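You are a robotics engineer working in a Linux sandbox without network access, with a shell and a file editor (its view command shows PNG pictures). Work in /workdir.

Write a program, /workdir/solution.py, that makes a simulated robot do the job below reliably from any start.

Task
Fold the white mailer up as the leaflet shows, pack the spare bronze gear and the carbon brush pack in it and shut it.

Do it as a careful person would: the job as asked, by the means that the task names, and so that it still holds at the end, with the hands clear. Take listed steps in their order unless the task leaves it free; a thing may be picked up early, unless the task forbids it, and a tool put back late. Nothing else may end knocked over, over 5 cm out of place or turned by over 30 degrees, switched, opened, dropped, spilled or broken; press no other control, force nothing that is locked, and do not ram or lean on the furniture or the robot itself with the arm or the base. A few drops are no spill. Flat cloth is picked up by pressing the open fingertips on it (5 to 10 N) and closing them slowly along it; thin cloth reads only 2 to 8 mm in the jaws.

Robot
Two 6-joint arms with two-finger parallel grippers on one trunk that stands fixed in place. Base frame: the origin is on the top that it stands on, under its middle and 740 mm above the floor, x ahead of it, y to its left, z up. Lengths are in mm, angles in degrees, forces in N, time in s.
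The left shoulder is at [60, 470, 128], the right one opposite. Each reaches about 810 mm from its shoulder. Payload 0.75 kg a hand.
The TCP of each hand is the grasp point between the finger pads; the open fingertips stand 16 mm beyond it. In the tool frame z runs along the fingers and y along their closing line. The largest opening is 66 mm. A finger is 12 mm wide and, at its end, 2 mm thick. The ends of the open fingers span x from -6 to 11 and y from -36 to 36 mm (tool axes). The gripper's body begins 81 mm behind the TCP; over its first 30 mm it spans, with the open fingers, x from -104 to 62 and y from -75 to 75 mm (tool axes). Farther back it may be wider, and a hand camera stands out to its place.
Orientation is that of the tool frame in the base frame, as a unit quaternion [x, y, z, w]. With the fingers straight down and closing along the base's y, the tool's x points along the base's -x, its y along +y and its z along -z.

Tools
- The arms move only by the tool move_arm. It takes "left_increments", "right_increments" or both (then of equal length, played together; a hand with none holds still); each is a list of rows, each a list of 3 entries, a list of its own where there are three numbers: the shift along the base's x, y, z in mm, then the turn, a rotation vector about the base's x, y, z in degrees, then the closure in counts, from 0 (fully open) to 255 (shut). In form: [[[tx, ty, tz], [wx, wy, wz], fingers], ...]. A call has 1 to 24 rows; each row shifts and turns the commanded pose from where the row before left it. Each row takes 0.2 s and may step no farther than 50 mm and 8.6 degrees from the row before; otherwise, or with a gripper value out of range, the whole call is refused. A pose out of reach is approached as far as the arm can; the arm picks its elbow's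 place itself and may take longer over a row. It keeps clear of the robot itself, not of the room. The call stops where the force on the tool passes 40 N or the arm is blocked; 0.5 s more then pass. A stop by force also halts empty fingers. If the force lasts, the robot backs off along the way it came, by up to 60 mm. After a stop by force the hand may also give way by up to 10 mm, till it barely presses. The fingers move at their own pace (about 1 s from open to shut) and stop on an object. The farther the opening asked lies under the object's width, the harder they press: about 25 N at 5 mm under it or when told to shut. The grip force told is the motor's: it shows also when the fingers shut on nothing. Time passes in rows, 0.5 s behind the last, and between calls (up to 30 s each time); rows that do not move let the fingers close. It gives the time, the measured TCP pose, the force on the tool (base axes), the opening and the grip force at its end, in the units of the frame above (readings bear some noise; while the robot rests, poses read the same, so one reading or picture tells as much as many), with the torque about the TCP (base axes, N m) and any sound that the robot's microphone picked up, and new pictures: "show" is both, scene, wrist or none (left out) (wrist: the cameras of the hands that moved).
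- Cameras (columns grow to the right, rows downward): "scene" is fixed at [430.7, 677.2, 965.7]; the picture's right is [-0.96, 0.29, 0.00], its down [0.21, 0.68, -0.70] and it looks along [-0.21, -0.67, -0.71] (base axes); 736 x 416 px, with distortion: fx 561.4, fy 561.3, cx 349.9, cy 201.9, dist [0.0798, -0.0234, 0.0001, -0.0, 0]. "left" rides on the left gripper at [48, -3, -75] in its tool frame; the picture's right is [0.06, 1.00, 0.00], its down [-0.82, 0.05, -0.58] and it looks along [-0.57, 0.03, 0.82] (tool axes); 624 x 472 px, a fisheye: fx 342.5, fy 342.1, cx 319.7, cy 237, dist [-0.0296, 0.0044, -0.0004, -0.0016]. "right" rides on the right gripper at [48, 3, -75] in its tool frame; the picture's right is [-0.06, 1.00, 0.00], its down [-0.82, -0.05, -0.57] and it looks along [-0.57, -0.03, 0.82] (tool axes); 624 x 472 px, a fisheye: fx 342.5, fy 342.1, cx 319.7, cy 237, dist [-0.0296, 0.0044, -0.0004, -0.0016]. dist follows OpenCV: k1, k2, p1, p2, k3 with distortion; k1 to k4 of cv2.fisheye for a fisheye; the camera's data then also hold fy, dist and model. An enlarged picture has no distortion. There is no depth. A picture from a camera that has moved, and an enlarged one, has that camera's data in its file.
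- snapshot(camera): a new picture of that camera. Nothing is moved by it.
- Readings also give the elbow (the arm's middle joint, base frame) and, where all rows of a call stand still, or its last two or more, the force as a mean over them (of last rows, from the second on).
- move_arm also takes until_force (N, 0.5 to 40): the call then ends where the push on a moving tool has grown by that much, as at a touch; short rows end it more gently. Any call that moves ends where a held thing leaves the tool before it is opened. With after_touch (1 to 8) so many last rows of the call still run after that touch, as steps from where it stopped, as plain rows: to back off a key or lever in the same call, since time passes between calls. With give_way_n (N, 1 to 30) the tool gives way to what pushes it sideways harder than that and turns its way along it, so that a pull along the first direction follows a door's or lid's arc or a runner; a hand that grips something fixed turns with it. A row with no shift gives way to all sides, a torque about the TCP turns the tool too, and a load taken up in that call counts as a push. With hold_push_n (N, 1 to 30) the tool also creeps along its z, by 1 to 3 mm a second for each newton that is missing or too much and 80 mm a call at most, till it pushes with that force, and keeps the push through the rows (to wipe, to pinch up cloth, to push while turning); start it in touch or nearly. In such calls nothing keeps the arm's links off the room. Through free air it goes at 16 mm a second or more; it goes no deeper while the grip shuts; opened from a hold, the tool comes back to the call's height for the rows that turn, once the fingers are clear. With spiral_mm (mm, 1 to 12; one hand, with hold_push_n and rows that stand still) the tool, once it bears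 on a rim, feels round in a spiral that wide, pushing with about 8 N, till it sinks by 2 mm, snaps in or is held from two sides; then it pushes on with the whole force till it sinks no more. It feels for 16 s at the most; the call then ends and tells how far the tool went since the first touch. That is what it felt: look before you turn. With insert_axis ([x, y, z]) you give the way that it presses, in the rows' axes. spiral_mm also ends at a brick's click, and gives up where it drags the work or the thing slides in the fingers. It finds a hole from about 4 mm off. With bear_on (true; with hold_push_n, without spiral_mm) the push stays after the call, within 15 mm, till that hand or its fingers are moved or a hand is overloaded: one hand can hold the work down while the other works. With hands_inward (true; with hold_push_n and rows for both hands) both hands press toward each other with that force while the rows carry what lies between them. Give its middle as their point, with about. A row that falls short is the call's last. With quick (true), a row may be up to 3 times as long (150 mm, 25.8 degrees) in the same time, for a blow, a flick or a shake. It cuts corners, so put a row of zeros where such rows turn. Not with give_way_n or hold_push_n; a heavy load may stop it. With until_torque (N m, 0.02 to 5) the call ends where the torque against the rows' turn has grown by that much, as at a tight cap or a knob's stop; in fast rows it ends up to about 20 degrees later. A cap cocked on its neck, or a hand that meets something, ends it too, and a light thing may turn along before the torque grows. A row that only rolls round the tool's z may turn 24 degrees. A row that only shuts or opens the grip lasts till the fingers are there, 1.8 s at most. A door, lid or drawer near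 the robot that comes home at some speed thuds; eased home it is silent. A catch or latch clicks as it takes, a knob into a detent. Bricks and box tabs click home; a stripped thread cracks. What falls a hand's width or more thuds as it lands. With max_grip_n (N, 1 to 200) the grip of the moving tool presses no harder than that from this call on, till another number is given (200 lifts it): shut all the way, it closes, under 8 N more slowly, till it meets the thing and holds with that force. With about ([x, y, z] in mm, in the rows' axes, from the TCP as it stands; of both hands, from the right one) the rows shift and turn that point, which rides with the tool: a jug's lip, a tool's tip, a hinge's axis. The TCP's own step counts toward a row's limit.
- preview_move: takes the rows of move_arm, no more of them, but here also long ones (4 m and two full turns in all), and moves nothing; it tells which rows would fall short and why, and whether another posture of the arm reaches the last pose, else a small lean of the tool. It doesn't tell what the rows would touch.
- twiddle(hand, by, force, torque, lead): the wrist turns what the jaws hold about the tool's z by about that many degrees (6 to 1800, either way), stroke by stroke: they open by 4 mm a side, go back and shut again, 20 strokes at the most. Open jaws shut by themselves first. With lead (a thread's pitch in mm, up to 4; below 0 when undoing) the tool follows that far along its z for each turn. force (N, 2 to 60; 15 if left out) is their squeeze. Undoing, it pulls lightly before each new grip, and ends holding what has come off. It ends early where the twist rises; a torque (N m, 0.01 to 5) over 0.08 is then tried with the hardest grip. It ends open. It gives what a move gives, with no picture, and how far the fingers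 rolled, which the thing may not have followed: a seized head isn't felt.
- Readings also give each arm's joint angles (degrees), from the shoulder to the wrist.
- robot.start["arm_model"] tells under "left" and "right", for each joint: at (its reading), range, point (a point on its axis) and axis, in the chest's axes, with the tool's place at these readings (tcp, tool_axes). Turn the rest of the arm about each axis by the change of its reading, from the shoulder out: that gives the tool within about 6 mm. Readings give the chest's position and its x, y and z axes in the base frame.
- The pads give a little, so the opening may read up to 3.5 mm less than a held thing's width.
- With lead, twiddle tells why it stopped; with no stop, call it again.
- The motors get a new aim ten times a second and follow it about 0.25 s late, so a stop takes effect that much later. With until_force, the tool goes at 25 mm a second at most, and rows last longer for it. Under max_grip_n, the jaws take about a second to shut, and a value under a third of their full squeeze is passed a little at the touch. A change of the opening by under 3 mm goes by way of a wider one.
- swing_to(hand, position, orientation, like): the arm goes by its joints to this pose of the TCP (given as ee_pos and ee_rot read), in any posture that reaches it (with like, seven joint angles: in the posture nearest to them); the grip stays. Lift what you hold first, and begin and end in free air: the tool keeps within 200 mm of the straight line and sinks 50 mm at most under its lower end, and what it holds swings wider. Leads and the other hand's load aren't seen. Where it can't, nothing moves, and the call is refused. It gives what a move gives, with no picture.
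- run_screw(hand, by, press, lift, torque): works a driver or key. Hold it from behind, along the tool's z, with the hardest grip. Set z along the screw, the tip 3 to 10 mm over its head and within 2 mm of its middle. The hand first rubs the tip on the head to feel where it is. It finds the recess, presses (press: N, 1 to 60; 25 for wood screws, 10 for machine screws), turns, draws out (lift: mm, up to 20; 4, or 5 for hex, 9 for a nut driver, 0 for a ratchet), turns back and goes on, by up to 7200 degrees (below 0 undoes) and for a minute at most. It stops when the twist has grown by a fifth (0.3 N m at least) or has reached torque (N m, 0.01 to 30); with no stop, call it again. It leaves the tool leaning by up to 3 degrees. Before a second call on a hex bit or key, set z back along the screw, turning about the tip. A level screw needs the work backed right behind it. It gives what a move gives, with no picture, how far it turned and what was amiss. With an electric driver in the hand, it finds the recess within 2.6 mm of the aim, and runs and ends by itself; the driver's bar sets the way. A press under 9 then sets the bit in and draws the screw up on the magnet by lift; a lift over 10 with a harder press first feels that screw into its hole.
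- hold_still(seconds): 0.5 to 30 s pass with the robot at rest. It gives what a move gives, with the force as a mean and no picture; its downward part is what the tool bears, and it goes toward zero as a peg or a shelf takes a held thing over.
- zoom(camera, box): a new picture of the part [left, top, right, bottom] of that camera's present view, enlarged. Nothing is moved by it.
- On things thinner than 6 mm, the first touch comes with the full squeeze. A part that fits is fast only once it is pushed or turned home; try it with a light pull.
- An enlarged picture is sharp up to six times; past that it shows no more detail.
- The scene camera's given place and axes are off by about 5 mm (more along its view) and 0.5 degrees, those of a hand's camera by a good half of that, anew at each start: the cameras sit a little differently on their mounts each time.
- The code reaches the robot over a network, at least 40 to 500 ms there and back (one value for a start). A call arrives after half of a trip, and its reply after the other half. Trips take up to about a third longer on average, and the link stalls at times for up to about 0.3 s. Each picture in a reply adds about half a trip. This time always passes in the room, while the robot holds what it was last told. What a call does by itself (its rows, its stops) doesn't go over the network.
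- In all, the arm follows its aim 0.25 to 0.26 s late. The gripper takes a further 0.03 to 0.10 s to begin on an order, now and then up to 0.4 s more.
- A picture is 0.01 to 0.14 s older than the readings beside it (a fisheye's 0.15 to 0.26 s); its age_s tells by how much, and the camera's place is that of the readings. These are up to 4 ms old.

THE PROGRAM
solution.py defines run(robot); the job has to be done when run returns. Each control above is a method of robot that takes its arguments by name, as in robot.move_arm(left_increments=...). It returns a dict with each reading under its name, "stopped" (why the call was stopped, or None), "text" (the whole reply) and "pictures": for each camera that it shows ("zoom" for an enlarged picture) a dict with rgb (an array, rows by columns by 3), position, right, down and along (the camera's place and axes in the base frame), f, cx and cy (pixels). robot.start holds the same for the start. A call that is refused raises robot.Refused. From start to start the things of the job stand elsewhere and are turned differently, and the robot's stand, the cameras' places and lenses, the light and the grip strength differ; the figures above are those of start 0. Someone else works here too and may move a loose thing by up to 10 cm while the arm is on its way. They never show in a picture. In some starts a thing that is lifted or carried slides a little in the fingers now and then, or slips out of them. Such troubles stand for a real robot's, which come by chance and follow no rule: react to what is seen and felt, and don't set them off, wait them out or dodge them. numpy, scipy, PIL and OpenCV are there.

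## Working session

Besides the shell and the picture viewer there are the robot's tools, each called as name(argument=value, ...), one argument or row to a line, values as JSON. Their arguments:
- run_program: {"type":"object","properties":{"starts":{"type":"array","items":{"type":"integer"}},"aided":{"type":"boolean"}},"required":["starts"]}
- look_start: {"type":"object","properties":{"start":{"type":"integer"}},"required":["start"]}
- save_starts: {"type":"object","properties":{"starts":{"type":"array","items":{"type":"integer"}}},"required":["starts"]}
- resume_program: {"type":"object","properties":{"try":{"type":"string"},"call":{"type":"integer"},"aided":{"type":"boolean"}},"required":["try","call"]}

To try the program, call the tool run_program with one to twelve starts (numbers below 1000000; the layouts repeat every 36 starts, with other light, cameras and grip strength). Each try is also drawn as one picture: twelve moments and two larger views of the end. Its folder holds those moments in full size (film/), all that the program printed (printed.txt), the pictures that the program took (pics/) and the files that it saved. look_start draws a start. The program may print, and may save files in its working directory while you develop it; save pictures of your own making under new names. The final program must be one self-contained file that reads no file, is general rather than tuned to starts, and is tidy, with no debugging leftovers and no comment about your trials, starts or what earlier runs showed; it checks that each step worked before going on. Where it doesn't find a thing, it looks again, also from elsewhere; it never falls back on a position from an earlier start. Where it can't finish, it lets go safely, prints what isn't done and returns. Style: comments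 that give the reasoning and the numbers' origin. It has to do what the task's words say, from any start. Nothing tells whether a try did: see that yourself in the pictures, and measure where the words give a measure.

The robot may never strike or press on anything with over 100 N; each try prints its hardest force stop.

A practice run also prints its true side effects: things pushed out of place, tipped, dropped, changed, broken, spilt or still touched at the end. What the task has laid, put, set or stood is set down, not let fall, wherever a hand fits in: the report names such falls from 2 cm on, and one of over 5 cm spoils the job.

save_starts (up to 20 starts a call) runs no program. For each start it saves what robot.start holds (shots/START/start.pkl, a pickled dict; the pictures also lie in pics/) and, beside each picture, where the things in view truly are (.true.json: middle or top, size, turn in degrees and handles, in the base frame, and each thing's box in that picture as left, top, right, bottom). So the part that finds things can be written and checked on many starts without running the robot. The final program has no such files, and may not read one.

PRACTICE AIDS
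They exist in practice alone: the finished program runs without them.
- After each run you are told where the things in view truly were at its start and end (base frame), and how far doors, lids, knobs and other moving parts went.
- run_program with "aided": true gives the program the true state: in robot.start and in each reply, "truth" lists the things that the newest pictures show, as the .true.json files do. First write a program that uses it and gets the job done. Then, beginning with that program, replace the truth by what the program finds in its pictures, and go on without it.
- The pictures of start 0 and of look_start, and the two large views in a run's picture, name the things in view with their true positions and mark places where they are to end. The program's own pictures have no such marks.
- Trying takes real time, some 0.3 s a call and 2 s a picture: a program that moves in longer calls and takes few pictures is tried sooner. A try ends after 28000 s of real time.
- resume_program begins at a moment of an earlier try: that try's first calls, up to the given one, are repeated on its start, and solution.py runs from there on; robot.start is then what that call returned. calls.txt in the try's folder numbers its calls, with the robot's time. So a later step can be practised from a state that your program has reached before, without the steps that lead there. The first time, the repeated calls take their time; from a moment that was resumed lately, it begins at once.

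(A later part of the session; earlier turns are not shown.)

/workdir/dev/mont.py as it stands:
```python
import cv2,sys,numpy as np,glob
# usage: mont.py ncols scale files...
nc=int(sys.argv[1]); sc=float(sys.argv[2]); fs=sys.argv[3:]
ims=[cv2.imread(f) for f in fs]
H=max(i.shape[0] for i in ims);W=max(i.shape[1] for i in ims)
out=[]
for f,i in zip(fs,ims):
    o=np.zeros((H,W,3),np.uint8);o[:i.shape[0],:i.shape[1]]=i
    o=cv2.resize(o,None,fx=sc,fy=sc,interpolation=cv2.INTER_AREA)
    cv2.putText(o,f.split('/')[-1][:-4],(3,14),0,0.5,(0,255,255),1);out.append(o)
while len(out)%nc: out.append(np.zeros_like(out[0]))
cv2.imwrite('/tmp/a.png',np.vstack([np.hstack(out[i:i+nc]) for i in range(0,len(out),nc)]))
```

View /workdir/runs/098_start389/film.png

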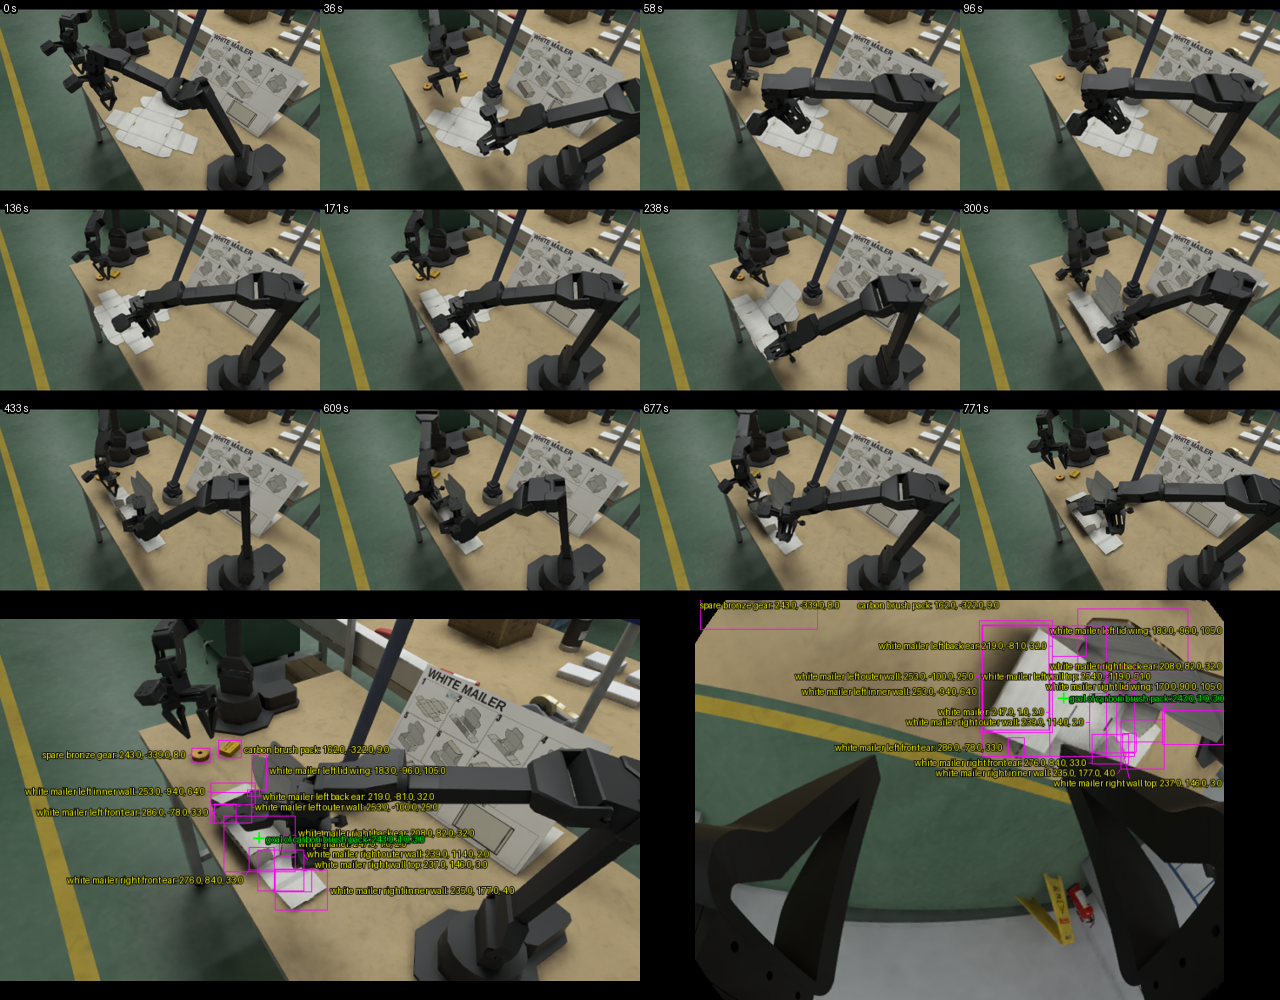

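View /workdir/runs/098_start401/film.png

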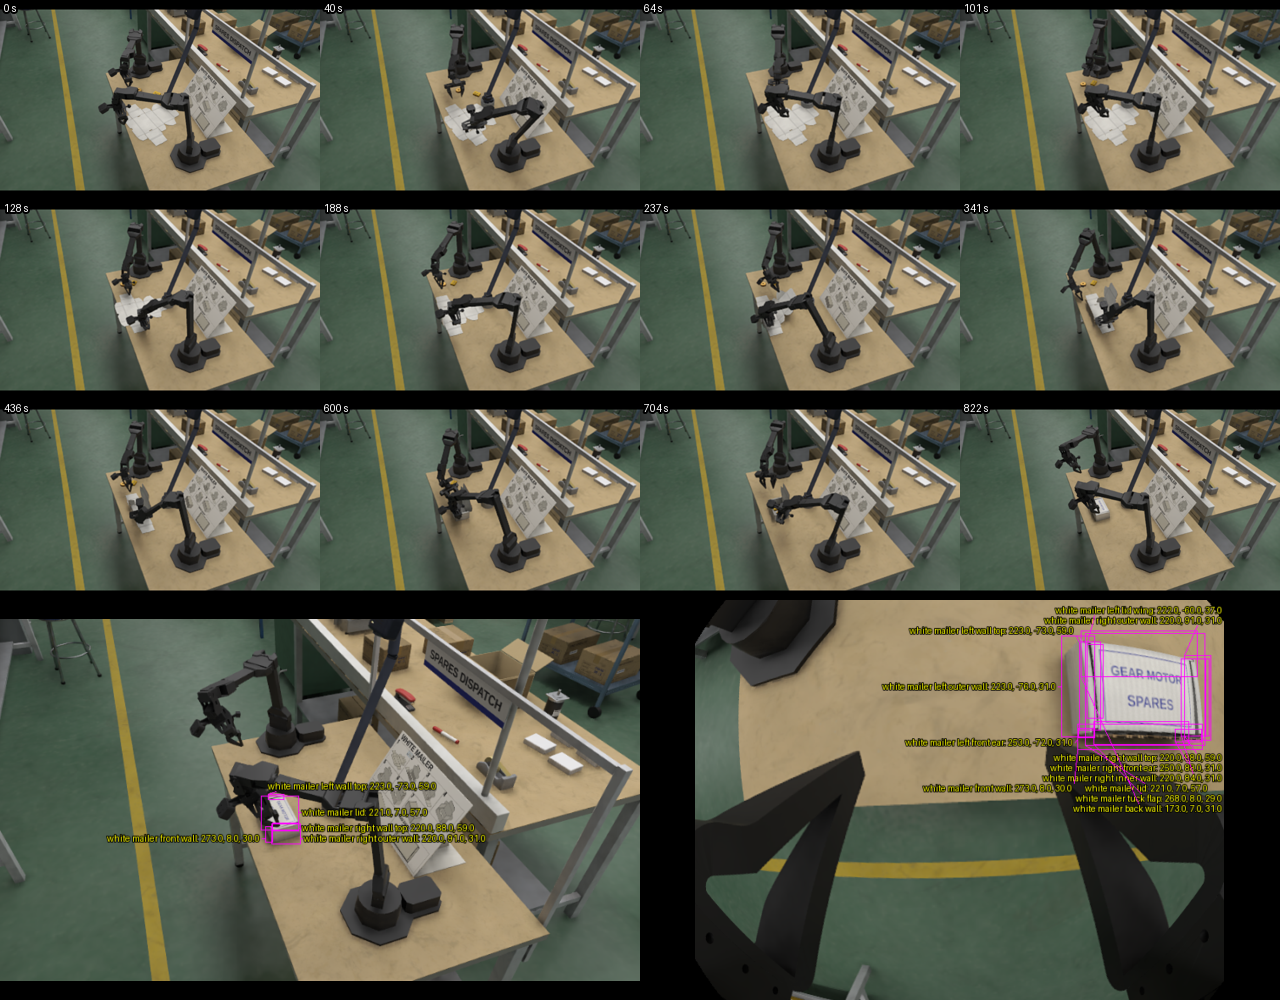

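```bash
cd /workdir; cat src/75_hems.py; cat src/90_job.py; cat src/20_mailer.py
```

```text
# ---------------------------------------------------------------- side walls
class Hem:
    """One side wall (outer wall, narrow top, inner wall with its tab) and the hand that rolls it over."""
    V = -22
    LATCHED = 89.5, 86, 93

    def __init__(self, rig, hand):
        self.rig, self.hand, self.s = rig, hand, SIDE[hand]
        self.names = [part + SIGN[hand] for part in ('outer', 'top', 'inner')]
        self.broken = False                 # whether the top's crease has been bent yet

    def axes(self, lean, tilt=10):
        """Tilted toward the front, the hand's small camera stays clear of the standing lid and its wing."""
        return leaning(self.hand, lean, 0, 90) @ spin(EY, tilt)

    def point(self, angles, along, z=CARD / 2):
        """The point of the inner wall that lies this far from its crease."""
        return on_panel(self.names[2], (self.s * (148.1 + along), self.V, z), **dict(zip(self.names, angles)))

    def move(self, step, *aims, **more):
        return self.rig.move(step=step, touch=HANDS, **{self.hand: list(aims)}, **more)

    def held(self, *angles, strut=0.0):
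        """The inner wall between the jaws, pushed along the outer wall toward the floor's crease."""
        push = strut * np.array([-self.s * cosd(angles[0]), 0, -sind(angles[0])])
        return Aim(self.point(angles, 13), self.axes(90 - sum(angles)), SHUT, push)

    def grasp(self):
        flap = Flap(self.names[2], (202.7 * self.s, self.V - 3), (-self.s, 0), 57, 1.0, behind=self.names[:2])
        get_under(self.rig, self.hand, flap, self.axes(15, 0), self.axes(33, 0))
        R = self.axes(35)
        self.move(10, *[by_finger(self.point((o, 3, i), along, 0), R, opening, self.s * EX)
                        for o, i, along, opening in ((6, 38, 44, 66), (9, 42, 35, 52), (10, 42, 24, 38), (10, 42, 14, 24))])
        self.move(4, Aim(self.point((12, 3, 40), 13), R, closure(14)))
        if self.rig.grip(self.hand, SHUT) < 0.9:
            raise Trouble('the inner wall is not between the fingers')

    def reach(self):
        """How far the fingertips are from the floor's crease."""
        return np.linalg.norm((self.rig.local(self.hand)[0] - (83.3 * self.s, 0, CARD / 2))[::2])

    def break_top(self):
        """Left to itself, the inner crease takes all the bend. Pushed end-on, the narrow top buckles instead."""
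        self.move(12, self.held(35, 5, 40), self.held(65, 3, 25), self.held(96, 0, 10))
        checkpoint(self.rig, 'g' + self.hand[0])  # DEV
        self.move(12, self.held(70, 8, 35), self.held(54, 12, 56, strut=3))
        self.move(6, self.held(54, 14, 58, strut=7))
        start = self.reach()
        for newton in (11, 14, 16, 18, 20):
            self.move(3, self.held(54, 20, 54, strut=newton))
            log('   r', round(self.reach() - start, 1))  # DEV
            if self.reach() < start - 8:
                break
        checkpoint(self.rig, 'h' + self.hand[0])  # DEV
        self.broken = True
        self.rig.tracker.expect(8, **dict(zip(self.names, (48, 65, -10))))
        self.move(12, self.held(50, 85, -5), self.held(45, 65, 0))
        R, point = self.axes(-18), self.point((45, 65, 0), 13)
        self.rig.move(step=20, **{self.hand: [Aim(point - back * R[:, 2], R, closure(opening))
                                              for back, opening in ((0, 25), (20, 50), (55, 62))]})

    def outer(self, u, z, opening, lean):
        return by_finger(np.array([self.s * u, self.V, z]), self.axes(lean), opening, self.s * EX)

    def astride(self, height, top, inner, along):
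        """One fingertip on the upright outer wall, the other on the back of the inner wall."""
        a, b = np.array([85.3 * self.s, self.V, height]), self.point((90, top, inner), along, -.5)
        lean = np.degrees(np.arctan2(b[2] - a[2], abs(b[0] - a[0])))
        return Aim((a + b) / 2, self.axes(lean), closure(np.linalg.norm(b - a)))

    def roll(self):
        """The outer finger stands the wall up while the inner one rolls the inner wall over the ears and down."""
        self.rig.tracker.expect(8, **dict(zip(self.names, (50, 28, 72))))      # unless it latches, it springs back to this
        self.rig.move(step=25, **{self.hand: [self.outer(175, 125, 62, 5), self.outer(205, 100, 62, 20), self.outer(200, 45, 62, 33)]})
        self.move(10, self.outer(160, 45, 62, 33), self.outer(118, 44, 49, 33))
        self.move(10, self.outer(100, 44, 47, 33), self.outer(85.3, 44, 47, 31))
        self.move(7, self.astride(40, 70, 45, 36))
        self.move(7, self.astride(30, 78, 58, 40))
        checkpoint(self.rig, 'o' + self.hand[0])  # DEV
        self.move(7, self.astride(17, 86, 72, 47))
        checkpoint(self.rig, 'p' + self.hand[0])  # DEV
        self.move(4, Aim((77.5 * self.s, self.V, 13), self.axes(0), closure(17)))

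    def latch(self):
        """Pinched against the ears, the tab stands over its slot, and a drag downward sends it home with a click.

        The fingers only begin to slide when they are sent some 10 mm below where they are.
        """
        for i, (opening, drag) in enumerate(((7, 15), (7, 17), (6.3, 19))):
            if self.rig.clicks:
                break
            if i:
                self.move(5, *[Aim((78 * self.s, self.V, z), self.axes(0), closure(14)) for z in (15, 19)])
            self.rig.grip(self.hand, closure(opening))
            height = self.rig.local(self.hand)[0][2]
            if not self.rig.clicks:
                self.move(3, Aim((78 * self.s, self.V, max(2, height - drag)), self.axes(0)))
        self.move(10, *[Aim((80 * self.s, self.V, z), self.axes(0), closure(w)) for w, z in ((14, 14), (30, 18), (45, 80))])

    def doubts(self):
        """What the pictures have to tell. After a click nothing: white on white, they might only mislead."""
        tracker = self.rig.tracker
        tracker.may_have_slid(3, 1.5)
        if self.rig.clicks:
            tracker.expect(.5, **dict(zip(self.names, self.LATCHED)), **{wall + ' ear' + SIGN[self.hand]: 89.5 for wall in ('front', 'back')})
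            tracker.expect(2.5, front=86, back=88)
            return ears('left') if self.hand == 'right' else []     # the bracing fingers may have bent these
        shapes = ((48, 65, -10), (55, 55, 55), (50, 28, 72), self.LATCHED) if self.broken else ((0, 0, 0), (8, 3, 25), (30, 5, 30), (50, 5, 30))
        return [[dict(zip(self.names, angles)) for angles in shapes], *STANDING, *ears('left')]

    def hold(self):
        """Hold the box down by this finished wall."""
        top = np.array([80 * self.s, -5, 61.5])
        over = lying(self.hand, top + 15 * EZ, 45, lean=66)
        self.rig.move(**{self.hand: [Aim(over.tip - 20 * over.R[:, 2] + 10 * EZ, over.R, over.grip), over]})
        self.move(5, lying(self.hand, top + 2 * EZ, 45, lean=66), lying(self.hand, top, 45, 15, 66))


# ---------------------------------------------------------------- the job
# Places (x, y, yaw) for the blank, midway between the arms: where the lid can rise past the mast's foot
# (50 mm round the origin), and where both arms reach all of the box.
BACK_PLACE, BOX_PLACE = (303, 5, np.pi / 2), (215, 5, np.pi / 2)
WALLS = [any_angle(wall, 0, 100) for wall in ('front', 'back')]
STANDING = [any_angle(wall, 50, 90, 10) for wall in ('front', 'back')]


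def front_place(rig):
    """Where 22 mm of the front wall jut out; at a far edge, nearer to the right arm, or that couldn't reach."""
    return rig.edge - 84, -0.6 * max(0, rig.edge - 325), np.pi / 2


def ears(hand):
    return [any_angle(wall + ' ear' + SIGN[hand], -40, 140) for wall in ('back', 'front')]


def within(rig, low, high, *names):
    return all(low <= rig.tracker.angles()[name] <= high for name in names)


def let_go(rig):
    """After a mishap: take the load off, set a carried part down, open a little, draw back and go out to the sides."""
    def tolerate(action, *arguments, **more):
        try:
            action(*arguments, **more)
        except Trouble:
            pass

    for hand in HANDS:
        rig.ease(hand)
    if rig.carrying and holds(rig):
        goal = rig.goal['right']
        tolerate(rig.move, frame=BASE, step=6, options={'until_force': 12}, right=Aim(flat(goal.tip, GRIP_HEIGHT), goal.R))
    rig.carrying = False
    for hand in sorted(HANDS, key=lambda hand: -rig.goal[hand].tip[2]):         # the lower hand holds the box
        goal, grip = rig.goal[hand], closure(min(66, rig.arms[hand].width + 14))
        tolerate(rig.move, frame=BASE, step=15, **{hand: [Aim(goal.tip + 2 * EZ, goal.R, grip),
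                                                          Aim(goal.tip + 6 * EZ - 75 * goal.R[:, 2], goal.R)]})
        tip, R = rig.local(hand)
        out = np.array([SIDE[hand] * max(190, SIDE[hand] * tip[0]), tip[1], max(tip[2], 90)])
        upright = leaning(hand, 20, 0, 60)
        tolerate(rig.move, **{hand: [Aim(out, R), Aim(out, upright)]})
        tolerate(rig.move, **{hand: Aim((out[0], -20, out[2]), upright)})            # from behind the lid, any way in would hit it
    rig.tracker.may_have_slid(8, 3)


def see_to(rig, what, action, look, doubts, done, tries=3):
    """Do a step, look at the creases that it may have changed, and do it again as long as it hasn't worked."""
    for _ in range(tries):
        try:
            action()
        except Trouble as trouble:
            print(f'{what}: {trouble}')
            log('NOTE', what, trouble)  # DEV
            let_go(rig)
        look(rig, doubts() if callable(doubts) else doubts)
        checkpoint(rig, what.replace('the ', '').replace(' ', '_'))  # DEV
        if done():
            return
    raise Trouble(f'{what} has not worked')


def get_ready(rig):
    find_blank(rig)
    if abs(rig.tracker.x[2] - np.pi / 2) > 1.2:
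        raise Trouble('the blank lies the wrong way round')
    calibrate(rig)
    find_table_edge(rig)
    see_to(rig, 'making room', lambda: clear_away(rig, [front_place(rig), BACK_PLACE, BOX_PLACE]), look_over, [], lambda: len(rig.places) == 2)


def raise_walls(rig):
    def front():
        drag(rig, front_place(rig))
        checkpoint(rig, 'F')  # DEV
        raise_front_wall(rig)

    def back():
        drag(rig, BACK_PLACE)
        checkpoint(rig, 'B')  # DEV
        raise_back_wall(rig)

    see_to(rig, 'the front wall', front, look_over, WALLS[:1], lambda: within(rig, 64, 100, 'front'))
    see_to(rig, 'the back wall', back, look_over, [WALLS[1], any_angle('lid', -20, 100), any_angle('wing-', -30, 90)], lambda: within(rig, 64, 100, 'back'))
    if within(rig, -30, 30, 'lid'):         # an unbent crease stays straight; the pictures easily mistake a small bend
        rig.tracker.expect(1, lid=0)
        rig.tracker.expect(3, **{'wing+': 0, 'wing-': -2})


def open_ears(rig, hand):
    """The walls whose ear at this end stands out so far that it would jam the side wall."""
    return [wall for wall in ('back', 'front') if not within(rig, 72, 180, wall + ' ear' + SIGN[hand])]


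def fold_ears(rig, hand):
    def fold():
        drag(rig, BOX_PLACE, 3)
        hold_far_end(rig, OTHER[hand])
        for wall in open_ears(rig, hand):
            fold_ear(rig, hand, wall)
        if hand == 'left':
            right_front_wall(rig)
        lift(rig, 40, OTHER[hand])

    see_to(rig, f'the {hand} ears', fold, look_in, STANDING + ears(hand) + [any_angle('wing' + SIGN[hand], -30, 90)], lambda: not open_ears(rig, hand))


def roll_side_wall(rig, hand):
    other, hem, rig.clicks = OTHER[hand], Hem(rig, hand), 0

    def roll():
        fetch_box(rig)
        if hand == 'right' and not hem.broken and open_ears(rig, other):
            fold_ears(rig, other)
        waiting = {hand: lower_finger((207 * SIDE[hand], -20, 60), hem.axes(15, 0))}
        rig.move(**waiting)
        if hand == 'right':
            brace_walls(rig, other)
        else:
            Hem(rig, other).hold()
        if not hem.broken:
            for wall in open_ears(rig, hand):
                log('NOTE ear again', wall)  # DEV
                fold_ear(rig, hand, wall)
                rig.move(**waiting)
            hem.grasp()
            hem.break_top()
        hem.roll()
        hem.latch()
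        withdraw(rig, other)
        if hand == 'left' and rig.clicks:       # the other wall has been pressed fully home by holding it
            hem.hold()
            withdraw(rig, hand)

    see_to(rig, f'the {hand} side wall', roll, look_in, hem.doubts, lambda: rig.clicks, tries=5)


def pack_parts(rig):
    for part in PARTS:
        see_to(rig, f'the {part.name}', lambda: pack(rig, part), look_for_parts, [], lambda: in_box(rig, part))


def shut_box(rig):
    def unbent():           # a crease counts as bent once its card has been felt between the fingers and taken round
        return [name for name in ('flap', 'wing+', 'wing-') if name not in rig.bent]

    see_to(rig, 'the wings', lambda: fold_wings(rig), look_in,
           lambda: [any_angle(name, -20, 100) for name in unbent()], lambda: not unbent())
    sprung = [{'lid': lid, 'flap': 65} for lid in range(0, 73, 12)]
    see_to(rig, 'the lid', lambda: shut_lid(rig), look_down, [sprung + [{'lid': 91, 'flap': 88}]],
           lambda: rig.lid_felt_shut and within(rig, 78, 100, 'lid'))


STEPS = (('find the things', get_ready),
         ('raise the front and back wall', raise_walls),
         ('fold the ears in', lambda rig: [fold_ears(rig, hand) for hand in ('right', 'left')]),
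         ('roll the side walls over', lambda rig: [roll_side_wall(rig, hand) for hand in ('right', 'left')]),
         ('pack the gear and the brush pack', pack_parts),
         ('shut the lid', shut_box))


def run(robot):
    rig = Rig(robot)
    for i, (_, step) in enumerate(STEPS):
        try:
            step(rig)
        except (Trouble, robot.Refused) as trouble:
            print(f'Stopped: {trouble}. Not done:', '; '.join(name for name, _ in STEPS[i:]))
            log('Trouble', trouble)  # DEV
            let_go(rig)
            return
    print('The mailer is folded, packed and shut.')
    log('NOTE done')  # DEV


# ---------------------------------------------------------------- the mailer
# Mailer frame: origin under the floor's middle, u along the long side, v toward the lid, z up.
# The outline was measured on rectified pictures of the flat blank (mm).
CARD = 3.0


def make_panels():
    """name -> (parent, point on the crease, crease axis, outline, indices of the outline's sides that are no cut)."""
    def flip(points, su, sv=1):
        return [(su * u, sv * v) for u, v in points]

    notch = [(10.6, -106.2), (9, -100.7), (4.5, -96.5)]
    corner = [(66.8, 200.7), (66.8, 230.5), (65.2, 238), (60.6, 244.8), (53.5, 249.4), (46, 251)]
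    ear = [(80, 52), (120.3, 52), (124.3, 56), (124.3, 88), (99.6, 102.8), (80, 104)]
    wing = [(72, 109), (80, 110), (88, 113.5), (95, 118), (103.8, 126.3), (112, 136.5), (120, 149), (120, 176),
            (72, 193.6)]
    panels = {
        'floor': (None, (0, 0), (1, 0), [(83.3, 49), (-83.3, 49), (-83.3, -49), (83.3, -49)], (0, 1, 2, 3)),
        'front': ('floor', (0, -49), (-1, 0), [(80, -49), (-80, -49), (-80, -106.2)] + flip(notch, -1)
                  + [(0, -95.5)] + notch[::-1] + [(80, -106.2)], (0, 1, 10)),
        'back': ('floor', (0, 49), (1, 0), [(79.7, 49), (79.7, 107), (-79.7, 107), (-79.7, 49)], (0, 1, 2, 3)),
        'lid': ('back', (0, 107), (1, 0), [(72, 107), (72, 200.7), (-72, 200.7), (-72, 107)], (0, 1, 2, 3)),
        'flap': ('lid', (0, 200.7), (1, 0), corner + flip(corner, -1)[::-1], (11,)),
    }
    for s, k in ((1, '+'), (-1, '-')):
        axis = (0, -s)
        panels.update({
            'front ear' + k: ('front', (80 * s, 0), axis, flip(ear, s, -1), (5,)),
            'back ear' + k: ('back', (80 * s, 0), axis, flip(ear, s), (5,)),
            'outer' + k: ('floor', (83.3 * s, 0), axis,
                          flip([(83.3, 50), (83.3, -50), (141.3, -50), (141.3, 50)], s), (0, 2)),
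            'top' + k: ('outer' + k, (141.3 * s, 0), axis,
                        flip([(141.3, 45.7), (141.3, -45.7), (148.1, -45.4), (148.1, 45.4)], s), (0, 2)),
            'inner' + k: ('top' + k, (148.1 * s, 0), axis,
                          flip([(148.1, 45.4), (148.1, -45.4), (202.7, -42.7), (202.7, -11), (202.7, 11),
                                (202.7, 42.7)], s), (0, 3)),
            'wing' + k: ('lid', (71.6 * s, 0), axis, flip(wing, s), (8,)),
        })
    return {name: (parent, np.array([*at, CARD / 2]), np.array([*axis, 0.0]), np.array(outline, float), joined)
            for name, (parent, at, axis, outline, joined) in panels.items()}


PANELS = make_panels()
HINGES = list(PANELS)[1:]
SLOTS = [np.array([(73.9 * s, 10.9), (78.4 * s, 10.9), (78.4 * s, -10.9), (73.9 * s, -10.9)]) for s in (1, -1)]


def panel_poses(angles):
    """name -> (R, t) that carries a point of the flat blank to its place at these crease angles (degrees)."""
    poses = {'floor': (np.eye(3), np.zeros(3))}
    for name in HINGES:
        parent, at, axis = PANELS[name][:3]
        Rp, tp = poses[parent]
        R = spin(axis, angles.get(name, 0.0))
        poses[name] = (Rp @ R, Rp @ (at - R @ at) + tp)
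    return poses


def outline_samples(outline, skip=(), hole=False, gap=4.0):
    """Rows (u, v, outward normal) every few mm along an outline."""
    after = np.roll(outline, -1, 0)
    sense = np.sign(np.sum(outline[:, 0] * after[:, 1] - outline[:, 1] * after[:, 0])) * (-1 if hole else 1)
    rows = []
    for i, (a, b) in enumerate(zip(outline, after)):
        length = np.linalg.norm(b - a)
        if i not in skip and length >= gap:
            n = int(length / gap)
            rows += [[*(a + (b - a) * (k + .5) / n), sense * (b - a)[1] / length, -sense * (b - a)[0] / length]
                     for k in range(n)]
    return np.array(rows).reshape(-1, 4)


CUT_EDGES = {name: outline_samples(panel[3], panel[4]) for name, panel in PANELS.items()}
CUT_EDGES['floor'] = np.vstack([outline_samples(slot, hole=True) for slot in SLOTS])


def crease_samples(name):
    """Points along a panel's own crease, and the way from there into the panel."""
    _, at, axis, outline, _ = PANELS[name]
    into = np.cross(EZ, axis)
    near = np.abs((outline - at[:2]) @ into[:2]) < 1
    along = (outline[near] - at[:2]) @ axis[:2]
    return at + np.arange(along.min() + 4, along.max() - 3, 4)[:, None] * axis, into


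CREASE_LINES = {name: crease_samples(name) for name in HINGES}
```

```bash
cd /workdir; wc -l runs/098_start389/calls.txt; awk 'NR>=150' runs/098_start389/calls.txt | cut -c1-150 | head -150; ls runs/098_start389/pics | tr '\n' ' ' | sed 's/[^ ]*json //g'
```

```text
386 runs/098_start389/calls.txt
150 259.0 s move_arm
151 260.4 s hold_still
152 260.6 s snapshot
153 264.7 s move_arm
154 268.7 s move_arm
155 270.8 s move_arm
156 276.6 s move_arm
157 279.3 s move_arm
158 281.7 s move_arm
159 285.3 s move_arm
160 286.7 s hold_still
161 286.9 s snapshot
162 287.3 s snapshot
163 295.2 s move_arm
164 297.0 s move_arm
165 300.4 s move_arm
166 301.8 s move_arm
167 303.3 s move_arm
168 304.8 s hold_still
169 305.1 s snapshot
170 305.4 s snapshot
171 309.7 s move_arm
172 311.0 s move_arm
173 313.2 s move_arm
174 316.2 s move_arm
175 317.5 s move_arm
176 322.3 s move_arm
177 325.1 s move_arm
178 327.9 s move_arm
179 329.2 s move_arm
180 332.7 s move_arm
181 335.2 s move_arm
182 337.4 s move_arm
183 339.9 s move_arm
184 341.4 s hold_still
185 341.6 s snapshot
186 342.0 s snapshot
187 356.4 s move_arm
188 357.7 s move_arm
189 359.9 s move_arm
190 362.0 s move_arm
191 363.4 s move_arm
192 368.0 s move_arm
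193 370.8 s move_arm
194 373.5 s move_arm
195 374.9 s move_arm
196 378.5 s move_arm
197 381.0 s move_arm
198 384.0 s move_arm
199 386.1 s move_arm
200 389.6 s move_arm
201 391.7 s move_arm
202 394.4 s move_arm
203 395.9 s hold_still
204 396.1 s snapshot
205 396.4 s snapshot
206 410.3 s move_arm
207 413.2 s move_arm
208 414.6 s move_arm
209 418.0 s move_arm
210 419.4 s hold_still
211 419.6 s snapshot
212 421.5 s move_arm
213 423.0 s hold_still
214 423.2 s snapshot
215 424.9 s move_arm
216 426.4 s hold_still
217 426.6 s snapshot
218 428.0 s move_arm
219 429.6 s move_arm
220 431.0 s move_arm
221 433.2 s move_arm
222 436.6 s move_arm
223 438.7 s move_arm
224 440.2 s hold_still
225 440.5 s snapshot
226 443.4 s move_arm
227 446.0 s move_arm
228 448.1 s move_arm
229 449.5 s move_arm
230 450.7 s move_arm
231 453.6 s move_arm
232 455.4 s move_arm
233 456.3 s move_arm
234 457.5 s move_arm
235 458.4 s move_arm
236 459.4 s move_arm
237 460.4 s move_arm
238 462.9 s move_arm
239 464.7 s move_arm
240 467.5 s move_arm
241 469.8 s move_arm
242 471.4 s move_arm
243 473.2 s move_arm
244 474.3 s move_arm
245 476.2 s move_arm
246 477.5 s move_arm
247 478.8 s move_arm
248 480.4 s move_arm
249 481.9 s move_arm
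250 483.1 s move_arm
251 485.0 s move_arm
252 486.6 s move_arm
253 487.7 s move_arm
254 489.7 s move_arm
255 492.4 s move_arm
256 494.2 s move_arm
257 497.2 s move_arm
258 499.9 s move_arm
259 501.3 s hold_still
260 501.6 s snapshot
261 502.0 s snapshot
262 516.8 s move_arm
263 519.7 s move_arm
264 521.1 s move_arm
265 524.5 s move_arm
266 525.9 s hold_still
267 526.2 s snapshot
268 529.1 s move_arm
269 531.5 s move_arm
270 533.0 s move_arm
271 534.8 s move_arm
272 536.3 s move_arm
273 537.5 s move_arm
274 539.4 s move_arm
275 540.5 s move_arm
276 541.9 s move_arm
277 543.4 s move_arm
278 545.0 s move_arm
279 546.2 s move_arm
280 547.7 s move_arm
281 549.1 s move_arm
282 550.4 s move_arm
283 552.2 s move_arm
284 554.8 s move_arm
285 556.5 s move_arm
286 559.5 s move_arm
287 562.1 s move_arm
288 563.5 s hold_still
289 563.8 s snapshot
290 564.1 s snapshot
291 577.2 s move_arm
292 580.3 s move_arm
293 581.7 s move_arm
294 585.1 s move_arm
295 586.6 s hold_still
296 586.8 s snapshot
297 589.6 s move_arm
298 592.0 s move_arm
299 593.6 s move_arm
000_left.png 000_right.png 000_scene.png 003_scene.png 007_left.png 008_right.png 012_left.png 013_right.png 017_left.png 018_right.png 022_left.png 023_right.png 027_left.png 028_right.png 032_left.png 033_right.png 038_right.png 043_right.png 054_right.png 059_right.png 076_right.png 092_left.png 093_right.png 102_left.png 103_right.png 111_left.png 113_right.png 120_right.png 133_left.png 134_right.png 142_left.png 143_right.png 150_right.png 159_right.png 184_right.png 195_left.png 196_right.png 204_left.png 205_right.png 222_left.png 223_right.png 243_left.png 244_right.png 251_right.png 254_right.png 257_right.png 266_right.png 303_left.png 304_right.png 311_right.png 334_left.png 335_right.png 342_right.png 365_left.png 366_right.png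 373_right.png 395_left.png 396_right.png 402_right.png 405_right.png 427_left.png 428_right.png 
```

```bash
cd /workdir; P=runs/098_start389/pics; python3 dev/mont.py 3 0.7 $P/243_left.png $P/244_right.png $P/251_right.png $P/254_right.png $P/257_right.png $P/266_right.png $P/303_left.png $P/304_right.png $P/311_right.png; grep -h "^   r " runs/09[0-4]_*/printed.txt | head -80 | tr '\n' ' '
```

```text
(no output)
```

View /tmp/a.png

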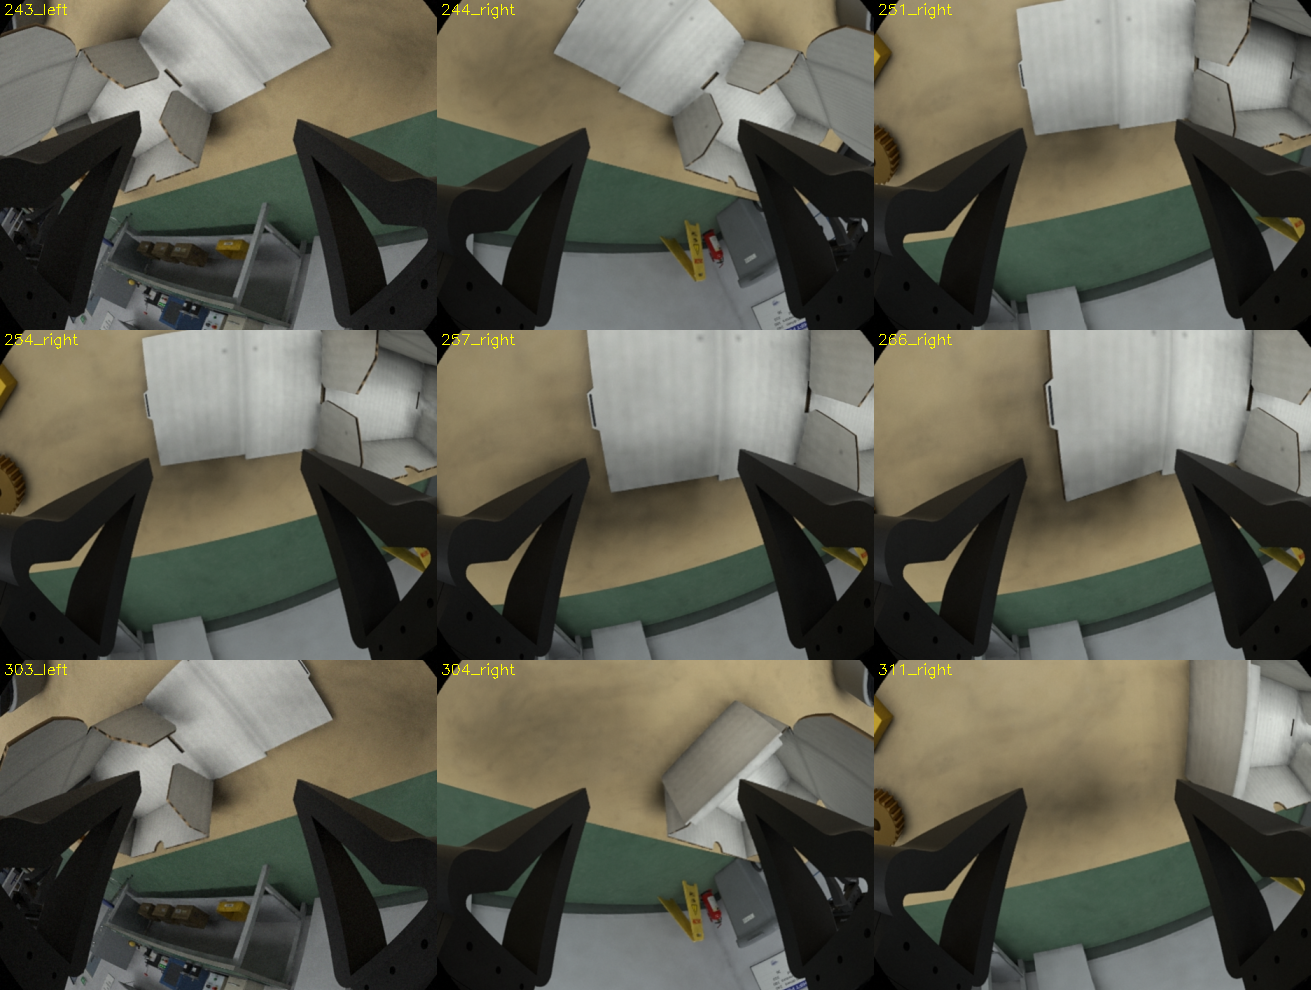

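```bash
cd /workdir; cat dev/full.py; cat dev/build.py; grep -n "def brace_walls" -B25 -A60 src/70_walls.py; ls dev; ls runs/097_start381; cat runs/097_start381/printed.txt | head -70
```

```text
_run = run
def part(robot):
    if robot.start['clock'] < 1: return _run(robot)
    import glob, json
    table = json.load(open('/workdir/dev/resume.json'))      # clock -> checkpoint file, first step
    path, first = min(table, key=lambda r: abs(r[0] - robot.start['clock']))[1:]
    rig = restore(robot, path)
    if not hasattr(rig, 'bent'): rig.bent = set()
    exec(first)
run = guarded(part)
import sys,glob,re
# build.py <exp.py> : dev build.   build.py final : strips '# DEV' lines
src=''.join(open(f).read() for f in sorted(glob.glob('/workdir/src/*.py')))
if sys.argv[1]=='final':
    src=''.join(l for l in src.splitlines(True) if not l.rstrip().endswith('# DEV'))
else:
    src+=open('/workdir/dev/debug.py').read()+open('/workdir/dev/common.py').read()+'\n'+open(sys.argv[1]).read()
open('/workdir/solution.py','w').write(src); compile(src,'s','exec')
233-    start = at(50, 14)
234-    rig.move(left=[Aim((110, -120, 70), R), Aim(start.tip + (0, -27, 35), R), Aim(start.tip - 17 * EY, R), start])
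235-    rig.move(step=8, touch=HANDS, left=[at(angle, push=push) for angle, push in ((65, 0), (78, 1), (90, 2))])
236-    rig.move(step=20, left=[at(75), at(62, 10), Aim((40, -110, 80), R), Aim((140, -70, 95), R)])
237-    rig.tracker.expect(4, front=71)
238-
239-
240-def lying(hand, edge, opening, push=0.0, lean=57):
241-    """Slanting fingers laid across an upright edge at the hand's end, turned so that the hand clears the wing."""
242-    R = leaning(hand, lean, 0, 0)
243-    under = cosd(19) * R[:, 0] + sind(19) * R[:, 2]         # the fingers' lower side; they taper by 19 degrees
244-    R = spin(under, 20 * SIDE[hand]) @ R
245-    return Aim(edge + 22 * R[:, 2] - 13 * R[:, 0], R, closure(min(66, opening)), -push * EZ)
246-
247-
248-def on_ears(hand, angles, above=0.0, push=0.0):
249-    """One finger on the sloping top edge of each folded ear; angles: of the front and back wall, and of their ears."""
250-    a, b = (on_panel(wall + ' ear' + SIGN[hand], (114 * SIDE[hand], s * 94.2, CARD / 2),
251-                     **{wall: angle, wall + ' ear' + SIGN[hand]: ear})
252-            for wall, s, angle, ear in zip(('front', 'back'), (-1, 1), angles[:2], angles[2:]))
253-    aim = lying(hand, (a + b) / 2 + above * EZ, cosd(20) * (b[1] - a[1]) - 12, push)
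254-    aim.R = spin(EX, 2.5) @ aim.R           # the front finger a little lower, or the back ear takes all the load
255-    return aim
256-
257-
258:def brace_walls(rig, hand):
259-    """Pressed down and drawn together, the ears pull both walls upright, and their tips hold the blank down.
260-
261-    Past square, a wall's edge would catch the inner wall; under 80 degrees, its ear's corner would prop up the
262-    side wall's top. The walls' angles differ by some 3 degrees for each mm that the hand is off the middle.
263-    """
264-    names = ('front', 'back', 'front ear' + SIGN[hand], 'back ear' + SIGN[hand])
265-    upright, spread, shift = np.array([91, 89, 88, 88]), np.array([76, 73, 88, 88]), 0.5
266-
267-    def known():
268-        return np.minimum([rig.tracker.angles()[name] for name in names], (93, 93, 88, 88))
269-
270-    def at(angles, above=0.0, push=0.0):
271-        aim = on_ears(hand, angles, above, push)
272-        aim.tip[1] += shift
273-        return aim
274-
275-    def between(start, end):                # with less of a push, a finger slides off its ear's tip
276-        return [at(angles, 0, 13) for angles in np.linspace(start, end, 6)]
277-
278-    def bring_to(front, back, aims):
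279-        rig.move(step=4, touch=HANDS, **{hand: aims})
280-        rig.tracker.expect(4, front=front, back=back)
281-        rig.tracker.may_have_slid(2, 1)
282-        locate(rig, OTHER[hand], share=.5)
283-        log('NOTE brace', np.round(known(), 1), 'true', A('front wall'), A('back wall'), A('right front ear'), A('right back ear'), 'shift', round(shift, 1), 'lag', rig.lag(hand)[1].round(1))  # DEV
284-        return known()[:2]
285-
286-    over = at(known(), 15)
287-    rig.move(**{hand: Aim(over.tip - 45 * over.R[:, 2] - 5 * EZ, over.R, over.grip)})
288-    for tries_left in (2, 1, 0):
289-        start = known()
290-        rig.move(**{hand: at(start, 15)})
291-        front, back = bring_to(87, 85, [at(start, 0, 3)] + between(start, upright) + [at(upright, 0, 15)])
292-        front_leads = front > 90 or back < 81.5 or rig.lag(hand)[1] < -3.5      # its ear then pushes the hand toward the lid
293-        if not front_leads and back > 90.3:
294-            front, back = bring_to(front - 3, back - 2, [at(upright - (2.5, 2.5, 0, 0), 0, 15)])
295-        if not tries_left or (not front_leads and front > 78.5):
296-            return
297-        rig.tracker.expect(3, **dict(zip(names[2:], start[2:] - 5)))            # each hold bends the ears out a little
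298-        bring_to(75, 73, between(upright, spread) + [at(spread, 15)])
299-        shift += 2.5 if front_leads else -2
300-
301-
302-def withdraw(rig, hand):
303-    """Lift slanting fingers off what they lie on, and draw them back."""
304-    lift(rig, rig.goal[hand].tip[2] + 25, hand)
305-    rig.move(**{hand: Aim((150 * SIDE[hand], -20, 95), leaning(hand, 25, 0, 45), OPEN)})
base0.py
base1.py
bracestat.py
build.py
cam.py
clear.py
common.py
debug.py
dp.py
e1.py
e10.py
e11.py
e12.py
e13.py
e14.py
e15.py
e16.py
e17.py
e18.py
e19.py
e2.py
e20.py
e21.py
e22.py
e23.py
e24.py
e25.py
e26.py
e27.py
e28.py
e29.py
e3.py
e30.py
e31.py
e32.py
e4.py
e5.py
e6.py
e7.py
e8.py
e9.py
e_prev.py
eb.json
eb.py
eb2.py
ebset.py
ed.py
errfit.py
fake.py
fitcam.py
full.py
hemstat.py
kin.py
l.sh
last.sh
lidstat.py
model.py
mont.py
off.py
open.py
ortho.py
search.py
sum.py
undef.py
calls.txt
ck_gr.pkl
ck_hr.pkl
ck_or.pkl
ck_pr.pkl
ck_right_side_wall.pkl
film
film.png
log.txt
m187_right.jpg
m190_right.jpg
m194_right.jpg
m197_right.jpg
m205_right.jpg
m237_left.jpg
m237_right.jpg
pics
printed.txt
q187.npy
q190.npy
q194.npy
q197.npy
q205.npy
q236.npy
q237.npy
rec.pkl
solution.py
x187.pkl
x190.pkl
x194.pkl
x197.pkl
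x237.pkl
clicks 1
```

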